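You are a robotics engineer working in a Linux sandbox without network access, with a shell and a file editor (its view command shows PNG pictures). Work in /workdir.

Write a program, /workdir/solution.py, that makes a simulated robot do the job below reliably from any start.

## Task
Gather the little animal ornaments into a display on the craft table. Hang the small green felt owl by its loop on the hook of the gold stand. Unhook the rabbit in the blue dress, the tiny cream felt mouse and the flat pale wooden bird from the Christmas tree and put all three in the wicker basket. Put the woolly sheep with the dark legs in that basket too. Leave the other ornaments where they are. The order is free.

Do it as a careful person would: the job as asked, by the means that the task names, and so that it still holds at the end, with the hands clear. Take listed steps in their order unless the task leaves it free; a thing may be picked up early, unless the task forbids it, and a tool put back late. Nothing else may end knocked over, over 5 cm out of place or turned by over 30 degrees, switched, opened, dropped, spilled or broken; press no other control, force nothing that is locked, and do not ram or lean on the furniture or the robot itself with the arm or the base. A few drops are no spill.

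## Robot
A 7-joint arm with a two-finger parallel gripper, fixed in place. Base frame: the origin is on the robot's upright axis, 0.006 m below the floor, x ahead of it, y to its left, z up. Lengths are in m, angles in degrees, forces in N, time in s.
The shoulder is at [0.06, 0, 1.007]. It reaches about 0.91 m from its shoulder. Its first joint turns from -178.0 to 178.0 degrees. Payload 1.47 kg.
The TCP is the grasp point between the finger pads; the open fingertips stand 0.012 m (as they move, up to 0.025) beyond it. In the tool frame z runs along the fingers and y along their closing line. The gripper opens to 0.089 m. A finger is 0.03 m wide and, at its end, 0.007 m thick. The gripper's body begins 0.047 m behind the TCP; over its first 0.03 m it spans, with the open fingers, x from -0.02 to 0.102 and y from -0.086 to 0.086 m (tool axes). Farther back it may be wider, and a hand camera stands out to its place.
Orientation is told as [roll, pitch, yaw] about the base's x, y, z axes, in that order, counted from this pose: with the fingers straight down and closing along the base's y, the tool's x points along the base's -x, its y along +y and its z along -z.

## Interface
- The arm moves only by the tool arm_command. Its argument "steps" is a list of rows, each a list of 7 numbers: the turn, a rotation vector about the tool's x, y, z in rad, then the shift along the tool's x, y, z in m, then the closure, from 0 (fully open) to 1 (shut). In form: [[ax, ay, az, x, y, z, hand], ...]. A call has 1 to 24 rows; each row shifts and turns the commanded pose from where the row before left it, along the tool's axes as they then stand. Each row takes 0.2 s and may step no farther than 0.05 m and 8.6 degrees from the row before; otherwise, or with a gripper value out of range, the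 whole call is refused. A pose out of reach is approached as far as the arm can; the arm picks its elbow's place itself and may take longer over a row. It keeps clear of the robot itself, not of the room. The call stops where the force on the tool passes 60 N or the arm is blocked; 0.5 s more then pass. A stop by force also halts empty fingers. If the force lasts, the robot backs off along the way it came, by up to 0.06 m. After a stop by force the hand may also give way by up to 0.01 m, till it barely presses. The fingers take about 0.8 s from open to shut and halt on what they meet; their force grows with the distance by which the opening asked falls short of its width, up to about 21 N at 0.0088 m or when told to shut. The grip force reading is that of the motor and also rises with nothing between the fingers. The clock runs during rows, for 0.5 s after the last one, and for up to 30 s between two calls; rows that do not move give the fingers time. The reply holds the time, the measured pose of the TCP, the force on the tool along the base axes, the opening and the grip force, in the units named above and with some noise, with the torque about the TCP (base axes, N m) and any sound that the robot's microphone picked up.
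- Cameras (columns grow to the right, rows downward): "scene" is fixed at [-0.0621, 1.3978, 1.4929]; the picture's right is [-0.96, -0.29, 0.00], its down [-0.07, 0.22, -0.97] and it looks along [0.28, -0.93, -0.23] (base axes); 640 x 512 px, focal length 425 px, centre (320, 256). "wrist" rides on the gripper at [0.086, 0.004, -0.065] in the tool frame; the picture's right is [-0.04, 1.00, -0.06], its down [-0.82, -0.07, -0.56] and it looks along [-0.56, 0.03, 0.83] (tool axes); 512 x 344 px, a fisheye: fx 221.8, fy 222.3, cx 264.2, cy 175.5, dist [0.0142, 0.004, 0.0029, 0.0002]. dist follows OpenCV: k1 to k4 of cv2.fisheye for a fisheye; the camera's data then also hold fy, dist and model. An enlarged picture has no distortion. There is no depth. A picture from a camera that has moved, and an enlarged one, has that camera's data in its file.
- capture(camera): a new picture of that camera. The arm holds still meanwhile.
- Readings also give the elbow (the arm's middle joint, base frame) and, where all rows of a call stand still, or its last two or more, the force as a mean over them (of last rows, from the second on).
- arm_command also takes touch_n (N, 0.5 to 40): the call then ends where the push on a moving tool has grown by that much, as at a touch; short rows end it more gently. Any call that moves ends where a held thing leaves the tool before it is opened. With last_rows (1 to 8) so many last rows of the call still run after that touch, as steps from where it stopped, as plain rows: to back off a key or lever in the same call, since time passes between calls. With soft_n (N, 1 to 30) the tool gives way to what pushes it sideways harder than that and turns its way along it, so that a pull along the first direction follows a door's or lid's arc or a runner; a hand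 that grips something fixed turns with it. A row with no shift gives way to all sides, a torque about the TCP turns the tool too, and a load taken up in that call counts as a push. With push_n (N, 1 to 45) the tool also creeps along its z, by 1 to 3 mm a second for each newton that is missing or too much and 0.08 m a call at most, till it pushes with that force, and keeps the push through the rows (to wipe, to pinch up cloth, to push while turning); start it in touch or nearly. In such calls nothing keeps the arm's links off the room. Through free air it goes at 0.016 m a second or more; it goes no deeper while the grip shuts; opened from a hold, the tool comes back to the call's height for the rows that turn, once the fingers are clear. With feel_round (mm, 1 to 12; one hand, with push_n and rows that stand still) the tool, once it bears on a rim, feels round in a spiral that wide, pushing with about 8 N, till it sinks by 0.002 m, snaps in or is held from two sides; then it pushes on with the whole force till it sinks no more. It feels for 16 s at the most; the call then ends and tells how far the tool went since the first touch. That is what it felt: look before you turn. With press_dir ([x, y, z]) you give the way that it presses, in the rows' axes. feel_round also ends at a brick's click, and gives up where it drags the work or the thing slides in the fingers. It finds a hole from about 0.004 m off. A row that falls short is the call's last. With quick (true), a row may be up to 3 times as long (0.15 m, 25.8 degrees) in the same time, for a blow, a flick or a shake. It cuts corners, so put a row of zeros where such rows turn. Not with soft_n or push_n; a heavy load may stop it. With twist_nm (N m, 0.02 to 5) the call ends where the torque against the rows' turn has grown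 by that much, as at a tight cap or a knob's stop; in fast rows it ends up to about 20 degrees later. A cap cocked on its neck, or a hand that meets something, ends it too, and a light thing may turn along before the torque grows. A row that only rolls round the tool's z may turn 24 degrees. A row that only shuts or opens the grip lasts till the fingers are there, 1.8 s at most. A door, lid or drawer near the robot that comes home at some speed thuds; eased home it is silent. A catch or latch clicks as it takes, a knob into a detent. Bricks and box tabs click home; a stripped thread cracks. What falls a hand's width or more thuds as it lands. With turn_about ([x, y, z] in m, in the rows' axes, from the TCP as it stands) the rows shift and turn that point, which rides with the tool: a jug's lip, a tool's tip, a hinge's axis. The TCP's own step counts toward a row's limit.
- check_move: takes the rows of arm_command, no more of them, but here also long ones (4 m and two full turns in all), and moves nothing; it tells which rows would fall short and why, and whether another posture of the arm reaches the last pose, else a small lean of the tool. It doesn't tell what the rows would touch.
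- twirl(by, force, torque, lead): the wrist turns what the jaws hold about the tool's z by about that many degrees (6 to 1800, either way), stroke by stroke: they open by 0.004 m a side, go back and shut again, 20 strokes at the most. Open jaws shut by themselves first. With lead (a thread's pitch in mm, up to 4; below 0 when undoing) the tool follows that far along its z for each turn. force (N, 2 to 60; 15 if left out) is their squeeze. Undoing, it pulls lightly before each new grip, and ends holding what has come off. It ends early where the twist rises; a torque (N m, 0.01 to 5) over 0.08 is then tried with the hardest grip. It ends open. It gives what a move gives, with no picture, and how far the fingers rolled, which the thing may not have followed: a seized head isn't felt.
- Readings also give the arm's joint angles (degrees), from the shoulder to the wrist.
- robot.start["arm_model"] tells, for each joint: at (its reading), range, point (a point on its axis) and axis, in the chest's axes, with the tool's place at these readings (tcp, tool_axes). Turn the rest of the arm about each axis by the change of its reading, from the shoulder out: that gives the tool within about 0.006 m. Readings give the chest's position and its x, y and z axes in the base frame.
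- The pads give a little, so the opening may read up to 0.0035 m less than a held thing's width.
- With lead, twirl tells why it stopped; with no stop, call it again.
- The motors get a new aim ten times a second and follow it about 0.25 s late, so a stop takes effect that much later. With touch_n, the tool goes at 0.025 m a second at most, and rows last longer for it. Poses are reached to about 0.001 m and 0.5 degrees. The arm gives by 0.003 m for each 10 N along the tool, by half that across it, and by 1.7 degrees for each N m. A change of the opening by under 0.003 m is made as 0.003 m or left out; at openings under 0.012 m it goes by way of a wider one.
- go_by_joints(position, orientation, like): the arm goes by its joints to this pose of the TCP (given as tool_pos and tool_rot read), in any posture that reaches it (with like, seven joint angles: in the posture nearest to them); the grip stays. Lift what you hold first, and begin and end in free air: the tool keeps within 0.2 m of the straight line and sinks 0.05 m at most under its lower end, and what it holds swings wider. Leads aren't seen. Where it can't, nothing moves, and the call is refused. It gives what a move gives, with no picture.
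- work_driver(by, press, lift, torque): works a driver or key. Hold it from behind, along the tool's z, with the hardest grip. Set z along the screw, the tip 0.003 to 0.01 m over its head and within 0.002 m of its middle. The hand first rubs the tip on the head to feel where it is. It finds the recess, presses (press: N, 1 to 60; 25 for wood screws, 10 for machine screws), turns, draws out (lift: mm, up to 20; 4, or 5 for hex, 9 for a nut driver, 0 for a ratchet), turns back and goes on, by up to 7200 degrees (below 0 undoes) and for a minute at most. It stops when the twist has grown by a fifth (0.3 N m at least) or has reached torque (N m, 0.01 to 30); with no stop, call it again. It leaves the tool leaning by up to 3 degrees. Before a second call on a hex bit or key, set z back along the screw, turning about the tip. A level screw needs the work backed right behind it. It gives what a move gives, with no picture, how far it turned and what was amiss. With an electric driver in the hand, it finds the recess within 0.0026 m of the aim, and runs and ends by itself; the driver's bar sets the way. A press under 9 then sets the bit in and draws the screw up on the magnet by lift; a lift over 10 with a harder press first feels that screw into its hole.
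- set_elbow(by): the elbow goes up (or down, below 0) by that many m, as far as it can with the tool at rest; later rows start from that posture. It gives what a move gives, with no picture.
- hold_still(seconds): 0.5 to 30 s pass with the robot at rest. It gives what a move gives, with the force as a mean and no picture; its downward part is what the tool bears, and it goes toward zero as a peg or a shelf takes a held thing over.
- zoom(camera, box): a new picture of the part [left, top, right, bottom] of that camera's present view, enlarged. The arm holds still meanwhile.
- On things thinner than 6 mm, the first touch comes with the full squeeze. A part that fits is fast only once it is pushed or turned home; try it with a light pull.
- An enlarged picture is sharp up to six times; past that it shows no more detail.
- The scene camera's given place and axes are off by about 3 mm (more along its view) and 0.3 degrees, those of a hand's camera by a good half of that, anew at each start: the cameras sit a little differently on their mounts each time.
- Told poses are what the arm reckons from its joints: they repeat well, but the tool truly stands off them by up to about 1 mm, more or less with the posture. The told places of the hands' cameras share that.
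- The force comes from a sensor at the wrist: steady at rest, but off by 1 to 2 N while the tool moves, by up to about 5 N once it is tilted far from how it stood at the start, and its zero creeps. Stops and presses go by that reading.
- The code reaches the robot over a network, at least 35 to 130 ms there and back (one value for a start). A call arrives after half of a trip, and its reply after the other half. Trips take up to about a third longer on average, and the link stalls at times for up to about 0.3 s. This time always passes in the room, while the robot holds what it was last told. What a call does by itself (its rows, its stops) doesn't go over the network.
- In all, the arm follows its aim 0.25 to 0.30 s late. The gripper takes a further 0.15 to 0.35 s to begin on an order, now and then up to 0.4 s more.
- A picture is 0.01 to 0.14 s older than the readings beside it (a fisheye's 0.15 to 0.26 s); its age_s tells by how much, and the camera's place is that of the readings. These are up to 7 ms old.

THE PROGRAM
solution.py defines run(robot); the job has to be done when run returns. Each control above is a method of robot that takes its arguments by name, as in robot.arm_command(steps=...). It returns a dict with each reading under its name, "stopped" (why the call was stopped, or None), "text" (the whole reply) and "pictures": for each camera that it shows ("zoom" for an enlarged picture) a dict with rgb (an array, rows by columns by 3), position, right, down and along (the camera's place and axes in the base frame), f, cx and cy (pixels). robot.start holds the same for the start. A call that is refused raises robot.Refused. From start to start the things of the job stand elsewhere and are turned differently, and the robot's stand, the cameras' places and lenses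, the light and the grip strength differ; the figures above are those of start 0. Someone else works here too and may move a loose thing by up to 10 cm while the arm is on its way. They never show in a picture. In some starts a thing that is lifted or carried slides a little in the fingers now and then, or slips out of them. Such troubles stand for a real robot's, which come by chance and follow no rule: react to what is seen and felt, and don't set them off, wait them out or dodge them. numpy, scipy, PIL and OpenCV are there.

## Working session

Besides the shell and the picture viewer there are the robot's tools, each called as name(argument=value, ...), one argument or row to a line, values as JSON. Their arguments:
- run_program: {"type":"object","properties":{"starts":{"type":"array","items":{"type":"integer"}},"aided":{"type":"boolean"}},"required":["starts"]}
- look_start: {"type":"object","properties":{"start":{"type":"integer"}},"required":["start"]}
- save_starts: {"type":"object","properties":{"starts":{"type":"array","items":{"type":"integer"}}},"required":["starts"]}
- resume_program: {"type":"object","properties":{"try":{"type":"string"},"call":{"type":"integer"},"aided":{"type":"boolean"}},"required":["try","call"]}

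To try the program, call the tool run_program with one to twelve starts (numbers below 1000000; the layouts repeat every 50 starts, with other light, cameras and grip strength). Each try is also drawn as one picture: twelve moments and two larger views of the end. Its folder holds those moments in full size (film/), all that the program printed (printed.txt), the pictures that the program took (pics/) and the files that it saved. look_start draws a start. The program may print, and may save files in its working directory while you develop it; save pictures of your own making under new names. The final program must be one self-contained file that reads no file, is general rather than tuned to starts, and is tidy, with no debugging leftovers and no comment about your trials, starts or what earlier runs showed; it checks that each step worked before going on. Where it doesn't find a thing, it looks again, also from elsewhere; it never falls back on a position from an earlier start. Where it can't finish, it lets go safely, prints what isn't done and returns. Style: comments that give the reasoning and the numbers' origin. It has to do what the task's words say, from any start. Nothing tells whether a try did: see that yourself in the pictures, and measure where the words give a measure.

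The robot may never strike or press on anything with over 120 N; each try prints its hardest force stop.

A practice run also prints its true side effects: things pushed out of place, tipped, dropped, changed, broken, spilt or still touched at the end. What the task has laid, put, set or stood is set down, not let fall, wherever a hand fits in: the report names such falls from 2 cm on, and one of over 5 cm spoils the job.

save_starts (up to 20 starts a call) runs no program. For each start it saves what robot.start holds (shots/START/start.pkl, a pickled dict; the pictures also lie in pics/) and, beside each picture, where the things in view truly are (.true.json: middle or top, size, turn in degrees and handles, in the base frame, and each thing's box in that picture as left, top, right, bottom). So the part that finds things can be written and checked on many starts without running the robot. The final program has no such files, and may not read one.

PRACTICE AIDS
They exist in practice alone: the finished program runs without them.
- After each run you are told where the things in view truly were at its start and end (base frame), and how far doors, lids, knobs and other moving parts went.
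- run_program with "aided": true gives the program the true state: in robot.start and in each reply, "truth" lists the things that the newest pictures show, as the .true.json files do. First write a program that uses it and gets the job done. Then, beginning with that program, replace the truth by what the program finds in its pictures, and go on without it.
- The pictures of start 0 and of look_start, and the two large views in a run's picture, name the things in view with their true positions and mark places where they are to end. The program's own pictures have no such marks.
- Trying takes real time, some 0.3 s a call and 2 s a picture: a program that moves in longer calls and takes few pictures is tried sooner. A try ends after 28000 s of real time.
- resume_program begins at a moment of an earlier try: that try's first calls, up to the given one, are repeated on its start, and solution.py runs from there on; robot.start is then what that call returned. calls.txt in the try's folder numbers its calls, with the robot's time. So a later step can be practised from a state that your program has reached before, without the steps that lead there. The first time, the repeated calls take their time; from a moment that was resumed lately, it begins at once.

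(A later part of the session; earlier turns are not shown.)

```bash
cd /workdir; ls; ls src dev | head -100; wc -l src/*; cat build.sh; cat src/f_whook.py
```

```text
build.sh
dev
dump.py
pics
runs
shots
solution.py
src
start0
dev:
creep.py
data.py
ed.py
ex1.py
ex2.py
ex3.py
ex4.py
fl.py
fl2.py
forces.py
kin.py
lg.sh
lib.py
mont.py
pk.py
pp.py
rect.py
scatter.py
src_v1
src_v2
src_v3
src_v4
src_v5
src_v6
src_v7
src_v8
src_v9
stay.py
strokes.py
t_area.py
t_area2.py
t_bk.py
t_close.py
t_close2.py
t_end.py
t_false.py
t_floor.py
t_floor2.py
t_fr.py
t_frame.py
t_hang.py
t_hang2.py
t_hang3.py
t_hang4.py
t_hook.py
t_hook2.py
t_hue.py
t_loop.py
t_lost.py
t_lost2.py
t_moved.py
t_new.py
t_off.py
t_off2.py
t_off3.py
t_off4.py
t_over.py
t_paper.py
t_ref.py
t_sieve.py
t_sieve2.py
t_stats.py
t_tab0.py
t_tab1.py
t_tab2.py
t_tab3.py
t_tab4.py
t_thread.py
t_tree.py
t_unhook.py
t_wrist.py
tail.py
tr.py
tri1.py
tri2.py
x1.py
x10.py
x11.py
x12.py
x13.py
x2.py
x3.py
x4.py
x5.py
x6.py
x7.py
x8.py
x9.py
xo.py

src:
a_geometry.py
b_tree.py
c_table.py
d_owl.py
e_arm.py
f_room.py
f_whook.py
  166 src/a_geometry.py
  166 src/b_tree.py
  219 src/c_table.py
   72 src/d_owl.py
  208 src/e_arm.py
  151 src/f_room.py
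   98 src/f_whook.py
  492 src/g_job.py
 1572 total
cd /workdir; cat src/*.py > solution.py; [ "$1" = final ] || cat dev/tail.py $2 >> solution.py; python3 -c "import solution"; wc -l solution.py


# ----------------------------------------------------------------------------
# Hanging the owl
# ----------------------------------------------------------------------------


class Hook:
    """The work at the stand's hook, watched by both cameras. Held loops are told in the tool's frame."""

    def __init__(self, arm, stand):
        self.arm, self.stand = arm, stand
        self.seat = stand.bend - 0.012 * stand.out  # on the level part, behind the upturned tip
        # The hand's camera sees the loop edge on. The fixed one sees its face, but sits less true
        # on its mount, so it is aligned on the stand first.
        self.backdrop = TableView(self.scene_picture())
        self.offset, self.clarity = stand.offset_in(self.backdrop)

    def scene_picture(self):
        return self.arm.close_up(self.stand.tip, 0.08, "scene")

    def views(self, middle):
        """Pictures of a place near the hook; the fixed camera's only if the tree does not hide the stand."""
        wrist = LoopView(self.arm.close_up(middle, 0.045))
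        if self.clarity < 0.5:
            return [wrist]
        scene = LoopView(self.scene_picture(), self.backdrop)
        scene.eye -= self.offset
        return [wrist, scene]

    def measured(self, loop):
        """The held loop as it sits now: the felt may have slid or turned between the pads."""
        arm = self.arm
        guess = loop.centred().moved(arm.position, arm.axes)
        fit = fit_loop(self.views(guess.knot + guess.axes @ LOOP_MIDDLE), guess.knot, guess.axes, (3, 15, 15),
                       tilts=np.arange(-36, 37, 12))
        if fit.seen.max() < 0.4:
            raise Trouble("the loop was not seen in the hand")
        return fit.relative(arm.position, arm.axes)

    def holding(self, loop, point):
        """The tool pose that squares the loop to the hook, with its middle at a point."""
        # With the fingers any more level, the wrist would hang as low as the basket's rim.
        out, rows = azimuth(self.stand.tip), grid(np.arange(-35, 36), np.arange(8, 25))
        R = aim(out + rows[:, 0], rows[:, 1])
        square = np.abs(R @ loop.axes[:, 0] @ self.stand.out) + R @ loop.axes[:, 2] @ UP
        R = R[np.argmax(square + 0.3 * R[:, :, 2] @ heading(out))]
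        return point - R @ (loop.knot + loop.axes @ LOOP_MIDDLE), R

    def approach(self, loop, table):
        """Turn the owl upright and bring its loop in front of the hook's tip."""
        arm, out = self.arm, azimuth(self.stand.tip)
        place, axes = self.holding(loop, self.stand.tip + 0.025 * self.stand.out)
        # The wrist bends over from down to level only while it stays in the arm's plane.
        arm.swing(polar(out, radial(place) - 0.2, table + 0.16), aim(out, 80))
        arm.raise_elbow()
        arm.mark_way_out()
        arm.swing(polar(out, radial(place) - 0.15, place[2]), aim(out, 8))
        arm.mark_way_out()
        arm.move(place - 0.08 * axes[:, 2], axes)
        arm.mark_way_out()
        if not arm.feel(place):
            raise Trouble("the hand met something on its way to the hook")

    def thread(self, loop):
        """Lead the loop over the tip and along the rod; give it as it is seen there."""
        arm, stand = self.arm, self.stand
        course = stand.tip + 0.02 * stand.out, stand.tip + 4 * MM * stand.out, stand.bend + 2 * MM * UP, self.seat
        for _ in range(3):
            loop = self.measured(loop)
            for point in course:
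                arm.mark_way_out()
                if not arm.feel(*self.holding(loop, point)):
                    break
            else:
                loop = self.measured(loop)
                shift, clarity = stand.offset_in(TableView(arm.close_up(stand.bend, 0.045)))
                if clarity < 0.4 or np.linalg.norm(shift) > 0.01:
                    raise Trouble("the hook is no longer where it was seen")
                now = loop.moved(arm.position, arm.axes)
                miss = now.axes.T @ (self.seat - now.knot) - LOOP_MIDDLE
                if np.linalg.norm(miss[1:]) < 0.01:  # the play that the rod has in the loop
                    return now
            arm.back_out(keep=3)  # to the front of the tip
        raise Trouble("the loop did not go over the hook")

    def release(self, threaded):
        """Lower the loop's top onto the rod, let go, and see that it hangs."""
        arm = self.arm
        # The loop's sides close in on the rod 26 mm over the knot.
        arm.feel(arm.position + self.seat - threaded.knot - 26 * MM * threaded.axes[:, 2])
        del arm.way_out[2:]  # the empty hand leaves straight back, not along the rod
        arm.let_go(0.055)
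        arm.move(arm.position - 0.1 * arm.axes[:, 2], step=0.012)
        hanging = fit_loop(self.views(self.seat - 0.012 * UP), self.seat - 0.03 * UP, turn(UP, self.stand.yaw),
                           (15, 4.5, 4.5), rolls=np.arange(-60, 61, 15))
        if hanging.seen.mean() < 0.35:
            raise Trouble("it was not seen on the hook after letting go")
```

```bash
cd /workdir; cat src/g_job.py
```

```text
# ----------------------------------------------------------------------------
# The job
# ----------------------------------------------------------------------------

# The least scores at which a thing counts as found in a close look.
LYING_LIKENESS = {"sheep": 0.47, "owl": 0.53, "mouse": 0.52, "bird": 0.55, "rabbit": 0.68, "basket": 0.45,
                  "foot": 0.57}
HANGING_LIKENESS = {"mouse": 0.45, "bird": 0.74, "rabbit": 0.5}


class Job:
    def __init__(self, robot):
        self.arm = Arm(robot)
        self.at_tree = False
        self.table = None  # its height
        self.table_end = 15.0  # the bearing of its right end; until it is seen, where to look for it
        self.table_views, self.tree_views = [], []
        self.table_surveys = self.tree_surveys = 0
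        self.basket = self.foot = None
        self.tree = None  # the middle of what was pictured of it
        self.lying = {"sheep", "owl"}  # the animals that are neither on the tree nor in their places
        self.hemmed_in = set()  # those of them beside which a finger has met something
        self.taken = np.zeros((0, 3))  # the parts of the basket's floor that animals cover

    # Getting about

    def unwind(self):
        """Leave the start pose, rolling the wrist toward the middle of its range."""
        arm = self.arm
        way = -np.sign(arm.joints[6])
        arm.move(arm.position + 0.3 * (self.hub() - arm.position), arm.axes @ turn(UP, 20 * way))
        arm.move(self.hub(), arm.axes @ turn(UP, 90 * way))

    def hub(self):
        """Free air over the table's near edge, higher than the stand."""
        return polar(self.table_end + 25, 0.42, 1.22)

    def pass_gate(self):
        """Beside the tree there is room to turn the hand between level and down."""
        self.arm.swing(polar(self.table_end, 0.36, 1.5), aim(self.table_end, 10))

    def face_tree(self, degrees):
        """With the arm folded, the fingers stay a hand's length short of the twigs."""
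        self.at_tree = True
        self.arm.swing(polar(degrees, 0.31, 1.51), aim(degrees, 0))

    def to_table(self):
        arm = self.arm
        arm.back_out()
        if self.at_tree:
            self.face_tree(azimuth(arm.position))
            self.pass_gate()
            self.at_tree = False
        pose = self.hub(), aim(azimuth(self.hub()), 90)
        with suppress(FellShort):  # with a joint at its end, the rest of the way goes by the joints
            arm.swing(*pose)
        arm.untwist(*pose)

    def to_tree(self, degrees):
        if not self.at_tree:
            self.to_table()
            self.pass_gate()
        self.face_tree(degrees)

    # Finding things on the table

    def get_bearings(self):
        """Find the gold stand, which marks the table's end toward the tree."""
        self.unwind()
        for aside in (0, 30, -30):
            self.to_table()
            self.arm.swing(self.hub(), aim(azimuth(self.hub()) + aside, 60))
            # A table's usual height is near enough for a bearing.
            foot = lying_candidates([TableView(self.arm.picture())], "foot", 0.75)[0]
            if foot.likeness > LYING_LIKENESS["foot"]:
                self.table_end = azimuth(foot.middle) - 8
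                return
        raise Trouble("the table with the stand was not seen")

    def survey_table(self):
        """Picture the table from four places, other ones each time."""
        arm = self.arm
        self.to_table()
        start = self.table_end + (0, 20, 8)[self.table_surveys % 3]
        self.table_surveys += 1
        views = []
        for degrees, radius, height in ((40, 0.47, 1.25), (30, 0.35, 1.15), (15, 0.47, 1.25), (5, 0.35, 1.15)):
            arm.swing(polar(start + degrees, radius, height), aim(start + degrees, 60))
            views.append(TableView(arm.picture()))
        self.table_views, self.table = views, self.table or table_height(views)
        self.basket, self.foot = (lying_candidates(views, kind, self.table)[0] for kind in ("basket", "foot"))

    def find(self, name, look):
        """The result of a close look; if there is none, that of another after a new survey."""
        for again in (not self.table_views, True):
            if again:
                self.survey_table()
            found = look()
            if found is not None:
                return found
        raise Trouble(f"the {name} was not seen on the table")

    def look_at_animal(self, kind):
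        """An animal on the table and its loop, each of its likeliest places seen from two sides."""
        for guess in lying_candidates(self.table_views, kind, self.table)[:3]:
            gap, away = beside_basket(guess.middle, self.basket)
            if gap < -0.03:
                continue
            over, pictures = guess.middle + 0.11 * ramp(gap, 0.07, 0) * away, []  # to see past the rim
            # The hand stays nearer to the robot than the stand is, unless it passes well beside it.
            out = azimuth(over)
            limit = 0.72 if out > azimuth(self.foot.middle) + 18 else radial(self.foot.middle) - 0.15
            over = polar(out, min(radial(over), limit), self.table + 0.24)
            for aside in (0.07, -0.04):
                self.arm.place_camera(over + aside * heading(out + 90), aim(out, 72))
                pictures.append(self.arm.close_up(guess.middle, 0.12))
            found = self.recognise(kind, pictures, guess.middle)
            if found:
                return found
        return None

    def recognise(self, kind, pictures, near):
        """The animal and its loop, if close pictures show something more like it than like any other."""
        views = [TableView(picture) for picture in pictures]
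        for _, middle, _, _ in lying_candidates(views, kind, self.table, near):
            if not all(view.frames(middle, 0.035) for view in views):
                continue  # the picture's edge may cut an animal's size off a larger thing
            fits = {other: fit_lying(views, other, middle) for other in self.lying | {kind}}
            margins = {other: fit[0].likeness - LYING_LIKENESS[other] for other, fit in fits.items()}
            # Glints on the stand's foot look a little like a pale animal.
            least = 0.08 if distance(middle, self.foot.middle) < 0.055 else 0
            if margins[kind] >= max(least, *margins.values()) and beside_basket(middle, self.basket)[0] > -0.03:
                # A body looks much the same from either end; its loop tells which is the head.
                ways = [(fit, lying_loop([LoopView(picture) for picture in pictures], fit)) for fit in fits[kind]]
                return max(ways, key=lambda way: way[0].likeness + way[1].seen.mean())
        return None

    def look_at_basket(self):
        """Measure the basket anew, and tell which parts of its floor are taken."""
        place = self.basket.middle
        for _ in range(3):
            # From straight above, the outline is the rim. The hand leans aside, out of the way.
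            self.arm.place_camera(polar(azimuth(place), radial(place) + 0.03, self.table + 0.34),
                                  aim(azimuth(place), 75) @ turn(X, 30))
            view = TableView(self.arm.picture())
            basket = lying_candidates([view], "basket", self.table, place)[0]
            if basket.likeness < 0.25:
                break
            if distance(level(basket.middle), level(place)) < 0.03 and basket.likeness > LYING_LIKENESS["basket"]:
                # Its two ends look alike; keep calling the same one its front.
                self.basket = basket._replace(yaw=self.basket.yaw + wrap(basket.yaw - self.basket.yaw, 180))
                return taken_floor(view, self.basket, self.table)
            place = basket.middle
        return None

    def basket_stayed(self):
        """A last glance from low over the basket. One end may be out of view, which costs up to 25 mm."""
        now = lying_candidates([TableView(self.arm.picture())], "basket", self.table, self.basket.middle)[0]
        return distance(level(now.middle), level(self.basket.middle)) < 0.03

    def look_at_stand(self):
        foot = level(self.foot.middle) + self.table * UP
        views, out, top = [], azimuth(foot), foot + ROD[1, 2] * UP
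        for aside, up in ((-0.04, 0.17), (0.05, 0.22), (0.14, 0.17)):
            self.arm.place_camera(top - 0.2 * heading(out) + aside * heading(out + 90) + up * UP,
                                  aim(out - 100 * aside, 40))
            views.append(TableView(self.arm.close_up(top, 0.13)))
        stand = Stand(views, foot)
        return stand if stand.score > 0.7 else None

    # Taking and laying down

    def set_fingertips(self, thing, sides, behind, height):
        """Put the shut fingertips down a little behind an animal's middle, on what is about so high there.

        Of the given sides, counted from its head, they face the one with the barest wood. Give that direction.
        """
        arm, place = self.arm, level(thing.middle) + self.table * UP
        options = []
        for yaw in np.add(thing.yaw, sides):
            start, end = place - behind * heading(yaw), place + 0.065 * heading(yaw)
            grip = table_grip(start, {yaw: 0, yaw + 180: 0, yaw + 90: 10, yaw - 90: 10}, 0, self.basket, self.foot)
            merit = bareness(self.table_views, start) + bareness(self.table_views, end) + 30 * min(grip.room, 0)
            options.append((merit, yaw, grip))
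        _, yaw, grip = max(options)
        if grip.room < -2 * CLEARANCE:
            raise Trouble("there is no room for the hand beside it")
        touching = grip.position + height * UP
        arm.grip(0)
        arm.swing(touching + 0.12 * grip.way_up, grip.axes)
        arm.mark_way_out()
        arm.feel(touching - 0.015 * grip.way_up, grip.axes)
        if arm.position[2] > touching[2] + 0.015:
            raise Trouble("the hand met something on its way down")
        return heading(yaw)

    def roll_over(self, owl):
        """Roll the owl off its side, onto its back or belly, under the fingertips."""
        self.arm.stroke(0.035 * self.set_fingertips(owl, [-90, 90], 6 * MM, 2 * PATTERNS["owl"].height))
        self.arm.move(self.arm.position + 0.02 * UP, step=3 * MM)
        self.arm.back_out()

    def shove(self, thing, length):
        """Push an animal about 4 cm over the table, from any side but that of its loop."""
        arm, behind = self.arm, length / 2 + 0.02
        way = self.set_fingertips(thing, np.arange(-120, 121, 30), behind, 0)
        arm.move(arm.position + 2 * MM * UP)
        arm.mark_way_out()
        arm.feel(arm.position + (behind + 0.01) * way)
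        arm.back_out()

    def ready_to_take(self, kind, opening):
        """Find an animal, and shift it until it lies fit to be taken. Give it, its loop and the grip."""
        for _ in range(7):
            self.arm.closure = 0.0
            thing, loop = self.find(kind, lambda: self.look_at_animal(kind))
            along = heading(thing.yaw)
            place = thing.middle + along * (along @ (thing.origin - thing.middle) - ANIMALS[kind].grip * MM)
            place[2] -= PATTERNS[kind].height
            # The owl's loop should be on the camera's side, which is up when it is hung.
            yaws = {thing.yaw: 0, thing.yaw + 180: 25 if kind == "owl" else 0}
            grip = table_grip(place, yaws, opening, self.basket, self.foot)
            if grip.room < 0 or kind in self.hemmed_in:
                self.hemmed_in.discard(kind)
                self.shove(thing, PATTERNS[kind].length)
            elif kind == "owl" and abs(loop.axes[2, 0]) > 0.5:
                # Only a loop that stands on edge ends up open to the hook, which comes from the side.
                self.roll_over(thing)
            else:
                return thing, loop, grip
        raise Trouble("it could not be brought to lie fit to be taken")

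    def pick_up(self, kind):
        """Lift an animal off the table; give its loop in the tool's frame."""
        arm, opening = self.arm, ANIMALS[kind].span * MM + 0.028
        thing, loop, (down, axes, _, back) = self.ready_to_take(kind, opening)
        arm.closure = 1 - opening / WIDEST
        arm.swing(down + 0.12 * back, axes)
        if beside_basket(thing.middle, self.basket)[0] > 0.05:
            last_look = fit_lying([TableView(arm.close_up(thing.middle, 0.1))], kind, thing.middle)[0]
            if distance(last_look.middle, thing.middle) > 0.01 or last_look.likeness < 0.6 * thing.likeness:
                raise Trouble("it no longer lies where it was seen")
        arm.mark_way_out()
        clear = arm.feel(down + 0.05 * back, axes)
        arm.mark_way_out()
        if not clear or arm.feel(down - 0.015 * back) or arm.position[2] > down[2] + 0.012:
            self.hemmed_in.add(kind)
            raise Trouble("the fingers did not meet the table where it was seen")
        self.table = arm.position[2] - hand_depth(axes, opening)
        # The fingertips come forward as they shut.
        arm.move(level(arm.position) + (self.table + hand_depth(axes, 0.025) + 1.5 * MM) * UP)
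        loop = loop.relative(arm.position, arm.axes)
        arm.take()
        arm.back_out()
        return loop

    def lay_in_basket(self, kind, way_round):
        """Lower the hand onto a free part of the basket's floor, and open it there."""
        arm, animal = self.arm, ANIMALS[kind]
        balls = MM * (np.array(animal.balls) + [animal.grip, 0]) * [way_round, 1]
        opening = max(animal.width * MM, arm.gap) + 0.011
        for choice in range(3):
            place, axes = free_spots(self.basket, self.table, self.taken, balls, opening)[choice]
            arm.swing(place + 0.15 * UP, axes)
            arm.mark_way_out()
            # Someone may have moved the basket meanwhile; the later choices follow a fresh measurement.
            if (choice > 0 or self.basket_stayed()) and arm.feel(place + BASKET_RIM * UP, axes):
                arm.mark_way_out()
                arm.feel(place - 6 * MM * UP)
            # It may come to rest on the other animals; a touch any higher is the wall or the rim.
            if arm.position[2] < place[2] + 0.04:
                break
            arm.back_out()
            self.find("basket", self.look_at_basket)
        else:
            raise Trouble("the hand could not get down into the basket")
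        arm.move(arm.position + 3 * MM * UP)  # fingers that bear on the floor would drag the basket along
        arm.let_go(opening)
        if kind == "bird":
            # Left on edge it would stand 6 cm tall, in the way of what comes next. A finger lays it over.
            inward = arm.axes[:, 1] * np.copysign(1, level(self.basket.middle - place) @ arm.axes[:, 1])
            arm.move(arm.position + 0.032 * UP, step=0.012)
            arm.feel(arm.position + 0.03 * inward + 0.008 * UP)
        arm.back_out()
        arm.grip(0)
        if arm.gap > THINNEST:
            raise Trouble("it clings to the fingers")
        arm.closure = 0.0

    def check_basket(self, kind, felt):
        """Make sure that an animal has arrived; `felt` tells whether the pads held it all the way down."""
        now = self.find("basket", self.look_at_basket)
        new = [point for point in now if not (np.linalg.norm(self.taken - point, axis=1) < 8 * MM).any()]
        share = len(new) * 5**2 / ANIMALS[kind].area  # the points lie 5 mm apart
        if not felt and share < 0.6:
            raise Trouble("it was not seen in the basket")
        if share < 0.25:
            # It may be hidden among the others. If the hand has dragged it out again, it lies on the table.
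            self.survey_table()
            if self.look_at_animal(kind):
                raise Trouble("it lies beside the basket")
            print(f"The {kind}: it was let go in the basket, but cannot be told from the others there.")
        self.taken = now

    def set_down(self):
        """Open the hand on a bare part of the table, for whatever may still be in it."""
        arm = self.arm
        arm.swing(self.hub(), aim(azimuth(self.hub()), 60))
        place = bare_spot(TableView(arm.picture()), self.table, self.foot)
        grip = table_grip(place, {azimuth(place) + 90: 0, azimuth(place) - 90: 0}, 0.06, self.basket, self.foot)
        arm.swing(place + 0.17 * UP, grip.axes)
        arm.mark_way_out()
        arm.feel(place)
        arm.let_go(0.06)
        self.to_table()

    # The tree

    def survey_tree(self):
        """Picture the tree's near side from four places, other ones each time."""
        arm, degrees = self.arm, self.table_end - 55
        for _ in range(3):
            self.to_tree(degrees)
            seen = foliage_bearing(View(arm.picture()))
            degrees = degrees - 20 if seen is None else seen
        up = (0, -0.04, 0.03)[self.tree_surveys % 3]
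        self.tree_surveys += 1
        views = []
        # The hand turns as it moves, so that all four pictures frame the same part of the tree.
        for aside, height, pitch in ((0.0, 1.52, 3), (-0.06, 1.48, 0), (-0.12, 1.53, 5), (-0.17, 1.49, 0)):
            arm.swing(polar(degrees, 0.29, height + up) + aside * heading(degrees + 90),
                      aim(degrees - 150 * aside - 8, pitch))
            views.append(TreeView(arm.picture([140, 0, 390, 250])))
        self.tree_views, self.tree = views, polar(degrees - 5, 0.56, 1.52)

    def look_at_hanging(self, guess):
        """An ornament on the tree, seen closely from three sides."""
        arm, out, views = self.arm, azimuth(guess.knot), []
        half = -0.45 * outline_samples(guess.kind)[0][:, 1].min()  # about half its length
        self.to_tree(out)
        for aside, up in ((0.04, 0.0), (-0.03, 0.06), (-0.1, 0.0)):
            eye = guess.knot - 0.18 * heading(out) + aside * heading(out + 90) + up * UP
            arm.mark_way_out()
            # A wrong guess may lie deep in the tree, with twigs in the way.
            if not arm.place_camera(eye, aim(out - 120 * aside, 0), step=8 * MM, touch=TOUCH):
                arm.back_out()
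                return None
            views.append(TreeView(arm.close_up(guess.knot + (0.005 - half) * UP, 0.045 + half)))
        arm.way_out.clear()
        thing = Hanging(views, guess.kind, guess.knot, 8 * MM)
        return thing if thing.body > HANGING_LIKENESS[thing.kind] and thing.loop > 0.25 else None

    def find_hanging(self, kind):
        """Look closely at an ornament's likeliest places on the tree; if that fails, again after a new survey."""
        for again in (not self.tree_views, True):
            if again:
                self.survey_tree()
            for guess in hanging_candidates(self.tree_views, kind, self.tree):
                thing = guess.body > 0.8 * HANGING_LIKENESS[kind] and self.look_at_hanging(guess)
                if thing:
                    return thing
        return None

    def unhook(self, thing):
        """Take an ornament by its body and draw its loop off over the twig's end."""
        arm, animal, out = self.arm, ANIMALS[thing.kind], azimuth(thing.knot)
        inward = out + wrap(thing.loop_yaw - out, 180)
        # Along the twig the way is clear of other twigs; the wrist follows that as far as it can.
        yaw = np.clip(inward, out - 40, out + 40)
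        if thing.kind == "bird":
            yaw += 0.4 * wrap(thing.plate_yaw + 90 - yaw, 180)  # it turns on its twig for the rest
        place = thing.knot - animal.grip * MM * UP - 8 * MM * heading(yaw)
        # Lifted so far, the loop has the twig at its widest part.
        lift = 13 * MM * UP
        axes = within_reach(place + lift, aim(yaw, 0), pivot=heading(yaw - 90))
        # At least a centimetre to spare on each side, and no more, for the sake of the twigs around.
        opening = 0.045 if thing.kind == "mouse" else 0.055
        arm.closure = 1 - opening / WIDEST
        arm.move(place - 0.09 * heading(yaw), axes)
        arm.mark_way_out()
        arm.wait(0.5)
        at_rest = arm.force
        if not arm.feel(place) and distance(arm.position, place) > 5 * MM:
            raise Trouble("the hand met a twig")
        try:
            arm.take()
            arm.move(place + lift, step=4 * MM)
            if not self.draw(place + lift, -heading(inward), at_rest):
                arm.feel(place + lift)
                raise Trouble("its loop did not come off the twig")
        except Trouble:
            arm.let_go(opening)
            raise
        arm.way_out.clear()

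    def draw(self, start, along, at_rest):
        """Follow a twig outward in short steps, steering away from any rub. False if the way stays barred."""
        arm, goal = self.arm, start
        for _ in range(35):
            push = arm.force - at_rest
            aside = push - (push @ along) * along
            if np.linalg.norm(aside) > 1.2:  # N, four times the noise at rest
                goal, along = goal + 2.5 * MM * unit(aside), unit(along + 0.08 * unit(aside))
            if np.linalg.norm(push) < TOUCH:
                goal = goal + 6 * MM * along
            arm.move(goal, step=4 * MM)
            # The twigs end within 6 cm of the loops.
            if distance(goal, start) > 0.085 and distance(arm.force, at_rest) < 2:
                return True
        return False

    # The whole

    def put_in_basket(self, kind):
        """Bring an animal to the basket from wherever it is now."""
        thing = None if kind in self.lying else self.find_hanging(kind)
        if thing:
            self.unhook(thing)
            self.lying.add(kind)
        if self.at_tree:
            self.to_table()
        way_round, felt = 1, True
        try:
            self.find("basket", self.look_at_basket)
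            if not thing:
                way_round = np.sign(self.pick_up(kind).axes[0, 2])
            self.lay_in_basket(kind, way_round)
        except Slipped as slip:
            # What has left the pads may still hang in the fingers' links, so they open in the basket.
            print(f"The {kind}: {slip}.")
            self.arm.back_out()
            self.lay_in_basket(kind, way_round)
            felt = False
        self.check_basket(kind, felt)

    def hang_owl(self):
        """Pick the owl up, thread its loop over the hook, and let it hang."""
        hook = Hook(self.arm, self.find("stand", self.look_at_stand))
        loop = self.pick_up("owl")
        # Gripped more than about 25 degrees askew, or head down, its loop could not be squared to the hook.
        if abs(loop.axes[1, 2]) > 0.4 or (aim(0, 16) @ loop.axes)[2, 2] < 0.8:
            raise Trouble("it has to be taken anew where there is more room")
        hook.approach(loop.centred(), self.table)
        hook.release(hook.thread(loop))

    def recover(self):
        """Get back to the hub with open fingers."""
        for _ in range(3):
            try:
                self.to_table()
                if self.arm.closure == 1:
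                    self.set_down()
                return
            except Trouble as trouble:
                print(f"On the way back: {trouble}.")
        raise Trouble("the arm could not get back over the table")

    def attempt(self, kind):
        """Bring one animal to its place, beginning anew with fresh pictures after any trouble."""
        for _ in range(5):
            try:
                if kind == "owl":
                    self.hang_owl()
                else:
                    self.put_in_basket(kind)
                self.lying.discard(kind)
                return True
            except Trouble as trouble:
                print(f"The {kind}: {trouble}.")
            self.recover()
            self.table_views, self.tree_views = [], []
            if self.arm.hard_stops > 2:
                raise Trouble("the arm keeps meeting things that were not seen")
        return False


def run(robot):
    undone = list(ANIMALS)
    try:
        job = Job(robot)
        job.get_bearings()
        job.survey_table()
        # The owl comes last, so that nothing shakes the stand once it hangs.
        for kind in ANIMALS:
            if job.attempt(kind):
                undone.remove(kind)
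        job.recover()
    except Trouble as trouble:
        print(f"Stopped: {trouble}.")
    print(f"Not done: the {', the '.join(undone)}." if undone else "All five animals are in their places.")
```

```bash
cd /workdir; cat src/a_geometry.py src/d_owl.py src/e_arm.py
```

```text
"""Gather the animal ornaments: sheep, mouse, bird and rabbit into the basket, the owl onto the stand's hook.

There is no depth, so each thing is found by fitting its shape and colours to pictures that the hand's
camera takes from several places: first a survey, then a close look right before the hand goes there.
Heights are settled by touch. Each step is checked by the fingers' gap, the force or a new picture;
after any trouble the arm backs out the way it came, sets down what it holds and looks anew.

Lengths are in m and angles in degrees, in the base frame, unless a comment says otherwise.
"""

from contextlib import suppress
from typing import NamedTuple

import cv2
import numpy as np
from scipy.spatial import KDTree
from scipy.spatial.transform import Rotation

# ----------------------------------------------------------------------------
# Geometry
# ----------------------------------------------------------------------------

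X, Y, UP = np.eye(3)
MM = 0.001


def unit(v):
    v = np.asarray(v, float)
    return v / np.linalg.norm(v, axis=-1, keepdims=True)


def level(v):
    """The horizontal part of a vector."""
    return np.asarray(v, float) * [1, 1, 0]


def heading(degrees):
    a = np.radians(degrees)
    return np.stack([np.cos(a), np.sin(a), np.zeros_like(a)], -1)


def bearing(v):
    return float(np.degrees(np.arctan2(v[1], v[0])))


def wrap(degrees, period=360):
    return (degrees + period / 2) % period - period / 2


def turn(axis, degrees):
    """Rotation matrix about an axis; a stack of them for an array of angles."""
    return Rotation.from_rotvec(np.multiply.outer(np.radians(degrees), axis)).as_matrix()


def angle_between(R0, R1):
    return float(np.degrees(Rotation.from_matrix(R0.T @ R1).magnitude()))


def distance(a, b):
    return float(np.linalg.norm(np.subtract(a, b)))


def along_polyline(corners, spacing):
    """Evenly spread points on a polyline, and its direction at each."""
    points, directions = [], []
    for a, b in zip(corners[:-1], corners[1:]):
        n = max(1, round(distance(a, b) / spacing))
        points += [a + (b - a) * (i + 0.5) / n for i in range(n)]
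        directions += [unit(b - a)] * n
    return np.array(points), np.array(directions)


def placed(points, positions, rotations):
    """Model points (m, 3) under each of n poses: (n, m, 3)."""
    return positions[:, None] + points @ np.swapaxes(rotations, -1, -2)


def grid(*axes):
    """All combinations of the given values, one a row."""
    return np.stack(np.meshgrid(*axes, indexing="ij"), -1).reshape(-1, len(axes))


def climb(score, guess, spread, rounds=10, samples=300):
    """Maximise score (rows of parameters -> values) near a guess by a shrinking random search."""
    random = np.random.default_rng(0)
    elite = np.atleast_2d(np.asarray(guess, float))
    for shrink in np.geomspace(1, 0.05, rounds):
        parents = elite[random.integers(len(elite), size=samples)]
        tried = np.vstack([elite, parents + random.normal(size=parents.shape) * spread * shrink])
        values = score(tried)
        elite = tried[np.argsort(-values)[:8]]
    return elite[0], float(values.max())


def best_apart(points, values, spacing, count):
    """Indices of the highest values whose points keep a spacing from each other."""
    values, chosen = np.array(values, float), []
    while len(chosen) < count and np.isfinite(values).any():
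        chosen.append(int(np.argmax(values)))
        values[np.linalg.norm(points - points[chosen[-1]], axis=1) < spacing] = -np.inf
    return chosen


# ----------------------------------------------------------------------------
# Pictures
# ----------------------------------------------------------------------------


def blur(image, sigma):
    return cv2.GaussianBlur(np.asarray(image, np.float32), (0, 0), sigma)


def ramp(value, low, high):
    """0 at low, 1 at high, straight between and flat beyond."""
    return np.clip((value - low) / (high - low), 0, 1)


class View:
    """A picture with its camera's data."""

    def __init__(self, picture):
        self.rgb = np.asarray(picture["rgb"], np.float32)
        self.eye = np.array(picture["position"], float)
        self.axes = np.column_stack([picture["right"], picture["down"], picture["along"]])
        self.focal = np.array([picture["f"], picture.get("fy", picture["f"])])
        self.centre = np.array([picture["cx"], picture["cy"]])
        self.fisheye = picture["dist"] if picture.get("model") == "fisheye" else None
        self.size = np.array(self.rgb.shape[1::-1])

    def project(self, points):
        d = (points - self.eye) @ self.axes
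        if self.fisheye is None:
            scale = 1 / np.maximum(d[..., 2], 1e-6)
        else:
            off_axis = np.maximum(np.hypot(d[..., 0], d[..., 1]), 1e-9)
            angle = np.arctan2(off_axis, d[..., 2])
            scale = angle * np.polyval([*self.fisheye[::-1], 1], angle**2) / off_axis
        return self.centre + self.focal * d[..., :2] * scale[..., None]

    def pixels(self, length, point):
        """About how many pixels a length spans at a point."""
        if self.fisheye is None:
            return length * self.focal[0] / max((point - self.eye) @ self.axes[:, 2], 0.01)
        return length * self.focal[0] / distance(point, self.eye)

    def frames(self, point, radius):
        """Whether all that lies within a radius of a point is in the picture."""
        return (np.abs(self.project(point) - self.size / 2) + self.pixels(radius, point) < self.size / 2).all()

    def sample(self, image, points, outside=0.0):
        """The values that an image of this view has where the points show."""
        # Pixel middles lie at half steps; OpenCV takes maps of limited width, hence the folding.
        uv = (self.project(points) - 0.5).reshape(-1, 2).astype(np.float32)
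        folded = np.pad(uv, ((0, -len(uv) % 1024), (0, 0))).reshape(-1, 1024, 2)
        values = cv2.remap(np.asarray(image, np.float32), folded, None, cv2.INTER_LINEAR,
                           borderValue=(outside,) * 4)
        return values.reshape(-1, *image.shape[2:])[:len(uv)].reshape(points.shape[:-1] + image.shape[2:])

    def tones(self, sigma=0.7):
        """Brightness, redness (R over G) and yellowness (G over B) as logarithms.

        Exposure and colour cast then only add constants, which drop out against a reference
        in the same picture.
        """
        r, g, b = np.moveaxis(np.log(blur(self.rgb, sigma) + 8), -1, 0)
        return np.dstack([(r + g + b) / 3, r - g, g - b])


# ----------------------------------------------------------------------------
# Seeing a loop, on the table or in the hand
# ----------------------------------------------------------------------------


class LoopView(View):
    """A picture in which to look for cord.

    With an earlier view from the same fixed camera, only what has changed since is kept.
    """

    def __init__(self, picture, before=None):
        super().__init__(picture)
        self.marks = (self.tones() - (before.tones() if before else 0)) * [1, 2, 2]

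    def cord(self, points, directions):
        """Evidence (0..1) for a line that differs from both its sides in the same way."""
        aside = CORD * unit(np.cross(points - self.eye, directions) + 1e-9)
        middle, left, right = (self.sample(self.marks, points + k * aside) for k in (0, 1, -1))
        return np.tanh(np.sqrt(((middle - left) * (middle - right)).sum(-1).clip(0)) / 0.4)


class Loop(NamedTuple):
    knot: np.ndarray
    axes: np.ndarray
    seen: np.ndarray  # how much of the cord each view shows

    def moved(self, position, axes):
        """The loop in the base frame, if it was told in a frame with this pose."""
        return self._replace(knot=position + axes @ self.knot, axes=axes @ self.axes)

    def relative(self, position, axes):
        """The reverse of `moved`."""
        return self.moved(-axes.T @ position, axes.T)

    def centred(self):
        """The loop (in the tool's frame) once the pads have squared its animal up between them."""
        knot, up = self.knot * [1, 0, 1], unit(self.axes[:, 2] * [1, 0, 1])
        return self._replace(knot=knot, axes=np.column_stack([Y, np.cross(up, Y), up]))


def fit_loop(views, knot, axes, reach, tilts=(0,), rolls=(0,)):
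    """A loop near a guess: within a reach (mm, along its own axes), tilted in its plane or rolled."""
    points, directions = along_polyline(LOOP, 3 * MM)

    def pose(rows):
        R = axes @ turn(X, rows[:, 3]) @ turn(Y, rows[:, 4]) @ turn(UP, rows[:, 5])
        return knot + (LOOP_MIDDLE + rows[:, :3]) @ axes.T - R @ LOOP_MIDDLE, R

    def seen(rows):
        knots, R = pose(rows)
        cord = placed(points, knots, R), placed(directions, 0 * knots, R)
        return np.array([view.cord(*cord).mean(1) for view in views])

    def score(rows):
        # A slight pull to the guess settles what the pictures leave open. Lines beyond the reach
        # belong to the room.
        pull = 0.03 * np.linalg.norm(rows / [0.01, 0.01, 0.01, 30, 30, 90], axis=1)
        return seen(rows).mean(0) - pull - (np.abs(rows[:, :3]) / MM > np.add(reach, 0.5)).any(1)

    rows = grid(*(MM * np.arange(-far, far + 0.1, 1.5) for far in reach), tilts, [0], rolls)
    best, _ = climb(score, rows[np.argsort(-score(rows))[:30]], [1.5 * MM] * 3 + [6] * 3, rounds=14)
    (knot_found,), (axes_found,) = pose(best[None])
    return Loop(knot_found, axes_found, seen(best[None])[:, 0])


def lying_loop(views, thing):
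    """The loop of a lying animal, on edge, flat or anywhere between."""
    on_edge = np.column_stack([heading(thing.yaw + 90), UP, heading(thing.yaw)])
    return fit_loop(views, thing.origin, on_edge, (6, 9, 6), rolls=np.arange(-90, 90, 15))


# ----------------------------------------------------------------------------
# The arm
# ----------------------------------------------------------------------------

SHOULDER = np.array([0.06, 0, 1.007])
FINGERS_DOWN = np.diag([-1.0, 1, -1])  # the pose from which the robot counts roll, pitch and yaw
REACH = 0.63  # from shoulder to wrist; by the arm's model it is fully stretched at 0.649
ROLL = 150  # degrees to either side; the last joint ends at 175, and a drifting elbow uses up some
WIDEST = 0.089
THINNEST = 2 * MM  # the bird's plate reads over twice that, empty fingers 0
TOUCH = 3.0  # N; the force reading is off by up to 2 N while the tool moves


class Trouble(Exception):
    """A step did not work; the text tells what was seen or felt."""


class Slipped(Trouble):
    """The thing that was carried is no longer between the pads."""


class FellShort(Trouble):
    """The arm did not get to a pose."""


def polar(degrees, radius, height):
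    return level(SHOULDER) + radius * heading(degrees) + height * UP


def azimuth(point):
    return bearing(point - SHOULDER)


def radial(point):
    return np.linalg.norm(level(point - SHOULDER), axis=-1)


def aim(yaw, pitch):
    """Tool axes for fingers that point along a bearing, pitched down, with the camera on top."""
    return turn(UP, yaw) @ turn(Y, pitch) @ np.column_stack([UP, -Y, X])


def roll(position, axes):
    """How far the wrist is rolled from the middle of its range, where the fingers close across the arm's plane."""
    across = heading(azimuth(position) - 90) @ axes
    return np.degrees(np.arctan2(across[..., 0], across[..., 1]))


def fingertips(gap):
    """How far the fingertips stand beyond the TCP: they swing on 55 mm links."""
    return np.sqrt(0.055**2 - (gap / 2 - 0.009)**2) - 0.030


def stretch(position, axes):
    """How far the wrist gets from the shoulder: it sits 0.247 m behind the TCP and 0.076 m off the tool's axis."""
    behind = position - 0.247 * axes[..., 2] - SHOULDER
    along = (behind * axes[..., 2]).sum(-1)
    return np.hypot(along, np.linalg.norm(np.cross(behind, axes[..., 2]), axis=-1) - 0.076)


def within_reach(position, axes, pivot=None):
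    """The axes, with the fingers raised (outward, or about a pivot) as far as it takes to get there."""
    pivot = heading(azimuth(position) - 90) if pivot is None else pivot
    leaned = turn(pivot, np.arange(0, 50, 2)) @ axes
    return leaned[np.argmin(np.maximum(stretch(position, leaned), REACH))]


class Arm:
    """Checked moves and aimed pictures."""

    def __init__(self, robot):
        self.robot, self.closure = robot, 0.0
        self.carrying, self.hard_stops = False, 0
        self.way_out = []  # poses that lead back to free air, the nearest last
        self.lenses = {camera: self.picture(camera=camera) for camera in ("wrist", "scene")}
        self.note(robot.start)
        wrist = View(self.lenses["wrist"])
        self.camera = self.axes.T @ (wrist.eye - self.position)
        self.camera_axes = self.axes.T @ wrist.axes

    def call(self, control, **arguments):
        try:
            return getattr(self.robot, control)(**arguments)
        except self.robot.Refused as refusal:
            raise Trouble(f"{control} was refused: {refusal}") from None

    def note(self, reply):
        """Take over a reply's readings; tell why the call stopped, if it did."""
        self.position = np.array(reply["tool_pos"])
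        self.axes = Rotation.from_euler("xyz", reply["tool_rot"], degrees=True).as_matrix() @ FINGERS_DOWN
        self.gap, self.joints = reply["finger_gap"], np.array(reply["joint angles"])
        self.force = np.array(reply["ft_force"])
        if self.carrying and self.gap < THINNEST:
            self.carrying = False
            raise Slipped("it slipped from the fingers")
        return reply["stopped"] or ""

    def follow(self, path, axes, step, touch):
        """Go along path(0..1) while turning to the axes. False if a touch ended the move."""
        spin = Rotation.from_matrix(self.axes.T @ axes).as_rotvec()
        longest = max(distance(path(t), path(t + 0.05)) for t in np.arange(0, 0.99, 0.05)) / 0.05
        count = int(np.ceil(max(longest / step, angle_between(self.axes, axes) / 8, 1)))
        rows = []
        for i in range(count):
            now = self.axes @ Rotation.from_rotvec(spin * i / count).as_matrix()
            shift = now.T @ (path((i + 1) / count) - path(i / count))
            rows.append([*(spin / count).tolist(), *shift.tolist(), self.closure])
        options = {"touch_n": touch} if touch else {}
        for first in range(0, count, 24):
            stopped = self.note(self.call("arm_command", steps=rows[first:first + 24], **options))
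            if "as much as was asked" in stopped:
                return False
            if "left the tool" in stopped:
                # Once the fingers have followed up, their gap tells whether it is gone or has only slid.
                self.wait(1)
                done = min(np.linspace(0, 1, 101), key=lambda t: distance(path(t), self.position))
                miss = self.position - path(done)
                return self.follow(lambda t: path(done + t * (1 - done)) + (1 - t) * miss, axes, step, touch)
            if stopped:
                self.hard_stops += 1
                raise Trouble(stopped)
        # A pose out of reach does not count as a stop. A twig's pull alone holds the arm back by less.
        if distance(self.position, path(1)) > 0.015 or angle_between(self.axes, axes) > 5:
            raise FellShort("the arm fell short of a pose")
        return True

    def move(self, position, axes=None, step=0.04, touch=None):
        """Go in a straight line."""
        start = self.position
        return self.follow(lambda t: start + t * (position - start), self.axes if axes is None else axes,
                           step, touch)

    def feel(self, position, axes=None):
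        """Go slowly in a straight line; False if the tool touched something on the way."""
        return self.move(position, axes, step=5 * MM, touch=TOUCH)

    def stroke(self, shift):
        """Go slowly sideways, with the fingertips kept lightly on what they touch."""
        row = [0, 0, 0, *(self.axes.T @ shift / 24).tolist(), self.closure]
        self.note(self.call("arm_command", steps=[row] * 24, push_n=TOUCH))

    def swing(self, position, axes, step=0.04, touch=None):
        """Go on an arc about the shoulder, which keeps the wrist away from the robot's body."""
        start, end = (np.array([azimuth(p), radial(p), p[2]]) for p in (self.position, position))
        rolled = roll(position, axes) - roll(self.position, self.axes)
        if abs(rolled) > 100:
            # Go in halves: the shortest turn might lead through the end of the wrist's range.
            half = (end - start) / 2
            halfway = polar(*(start + half)), turn(UP, half[0]) @ self.axes @ turn(UP, rolled / 2)
            return self.swing(*halfway, step, touch) and self.swing(position, axes, step, touch)
        return self.follow(lambda t: polar(*(start + t * (end - start))), within_reach(position, axes), step, touch)

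    def mark_way_out(self):
        self.way_out.append((self.position, self.axes))

    def back_out(self, keep=0):
        """Go back through the marked poses, all but the first few."""
        while len(self.way_out) > keep:
            self.move(*self.way_out.pop(), step=0.012)

    def grip(self, gap):
        self.carrying = False
        self.closure = float(np.clip(1 - gap / WIDEST, 0, 1))
        self.note(self.call("arm_command", steps=[[0] * 6 + [self.closure]] * 3))

    def take(self):
        """Shut the fingers fully: plush keeps giving, and would work loose from any fixed opening."""
        self.grip(0)
        self.wait(0.5)
        if self.gap < THINNEST:
            raise Trouble("the fingers shut on nothing")
        self.carrying = True

    def let_go(self, gap):
        """Open in stages, so that the squeezed felt does not spring away."""
        for stage in np.linspace(self.gap, gap, 4)[1:]:
            self.grip(stage)

    def wait(self, seconds):
        self.note(self.call("hold_still", seconds=seconds))

    def raise_elbow(self):
        self.note(self.call("set_elbow", by=0.1))

    def untwist(self, position, axes):
        """Take a pose with the rolling joints near their middles; long moves let them wind up."""
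        angles = Rotation.from_matrix(axes @ FINGERS_DOWN).as_euler("xyz", degrees=True)
        self.note(self.call("go_by_joints", position=position.tolist(), orientation=angles.tolist(),
                            like=[azimuth(position), -5, 0, 85, 0, 100, 0]))

    def place_camera(self, eye, axes, step=0.04, touch=None):
        return self.swing(eye - axes @ self.camera, axes, step, touch)

    def picture(self, box=None, camera="wrist"):
        if box is None:
            return self.call("capture", camera=camera)["pictures"][camera]
        return self.call("zoom", camera=camera, box=[int(edge) for edge in box])["pictures"]["zoom"]

    def close_up(self, point, radius, camera="wrist"):
        """An enlarged picture of what lies within a radius of a point."""
        lens = View(self.lenses[camera])
        if camera == "wrist":
            lens.eye, lens.axes = self.position + self.axes @ self.camera, self.axes @ self.camera_axes
        half = min(lens.pixels(radius, point), 110)  # wider boxes come out with too little detail
        middle = np.clip(lens.project(point), half, lens.size - half)
        return self.picture([*(middle - half), *(middle + half)], camera)
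```

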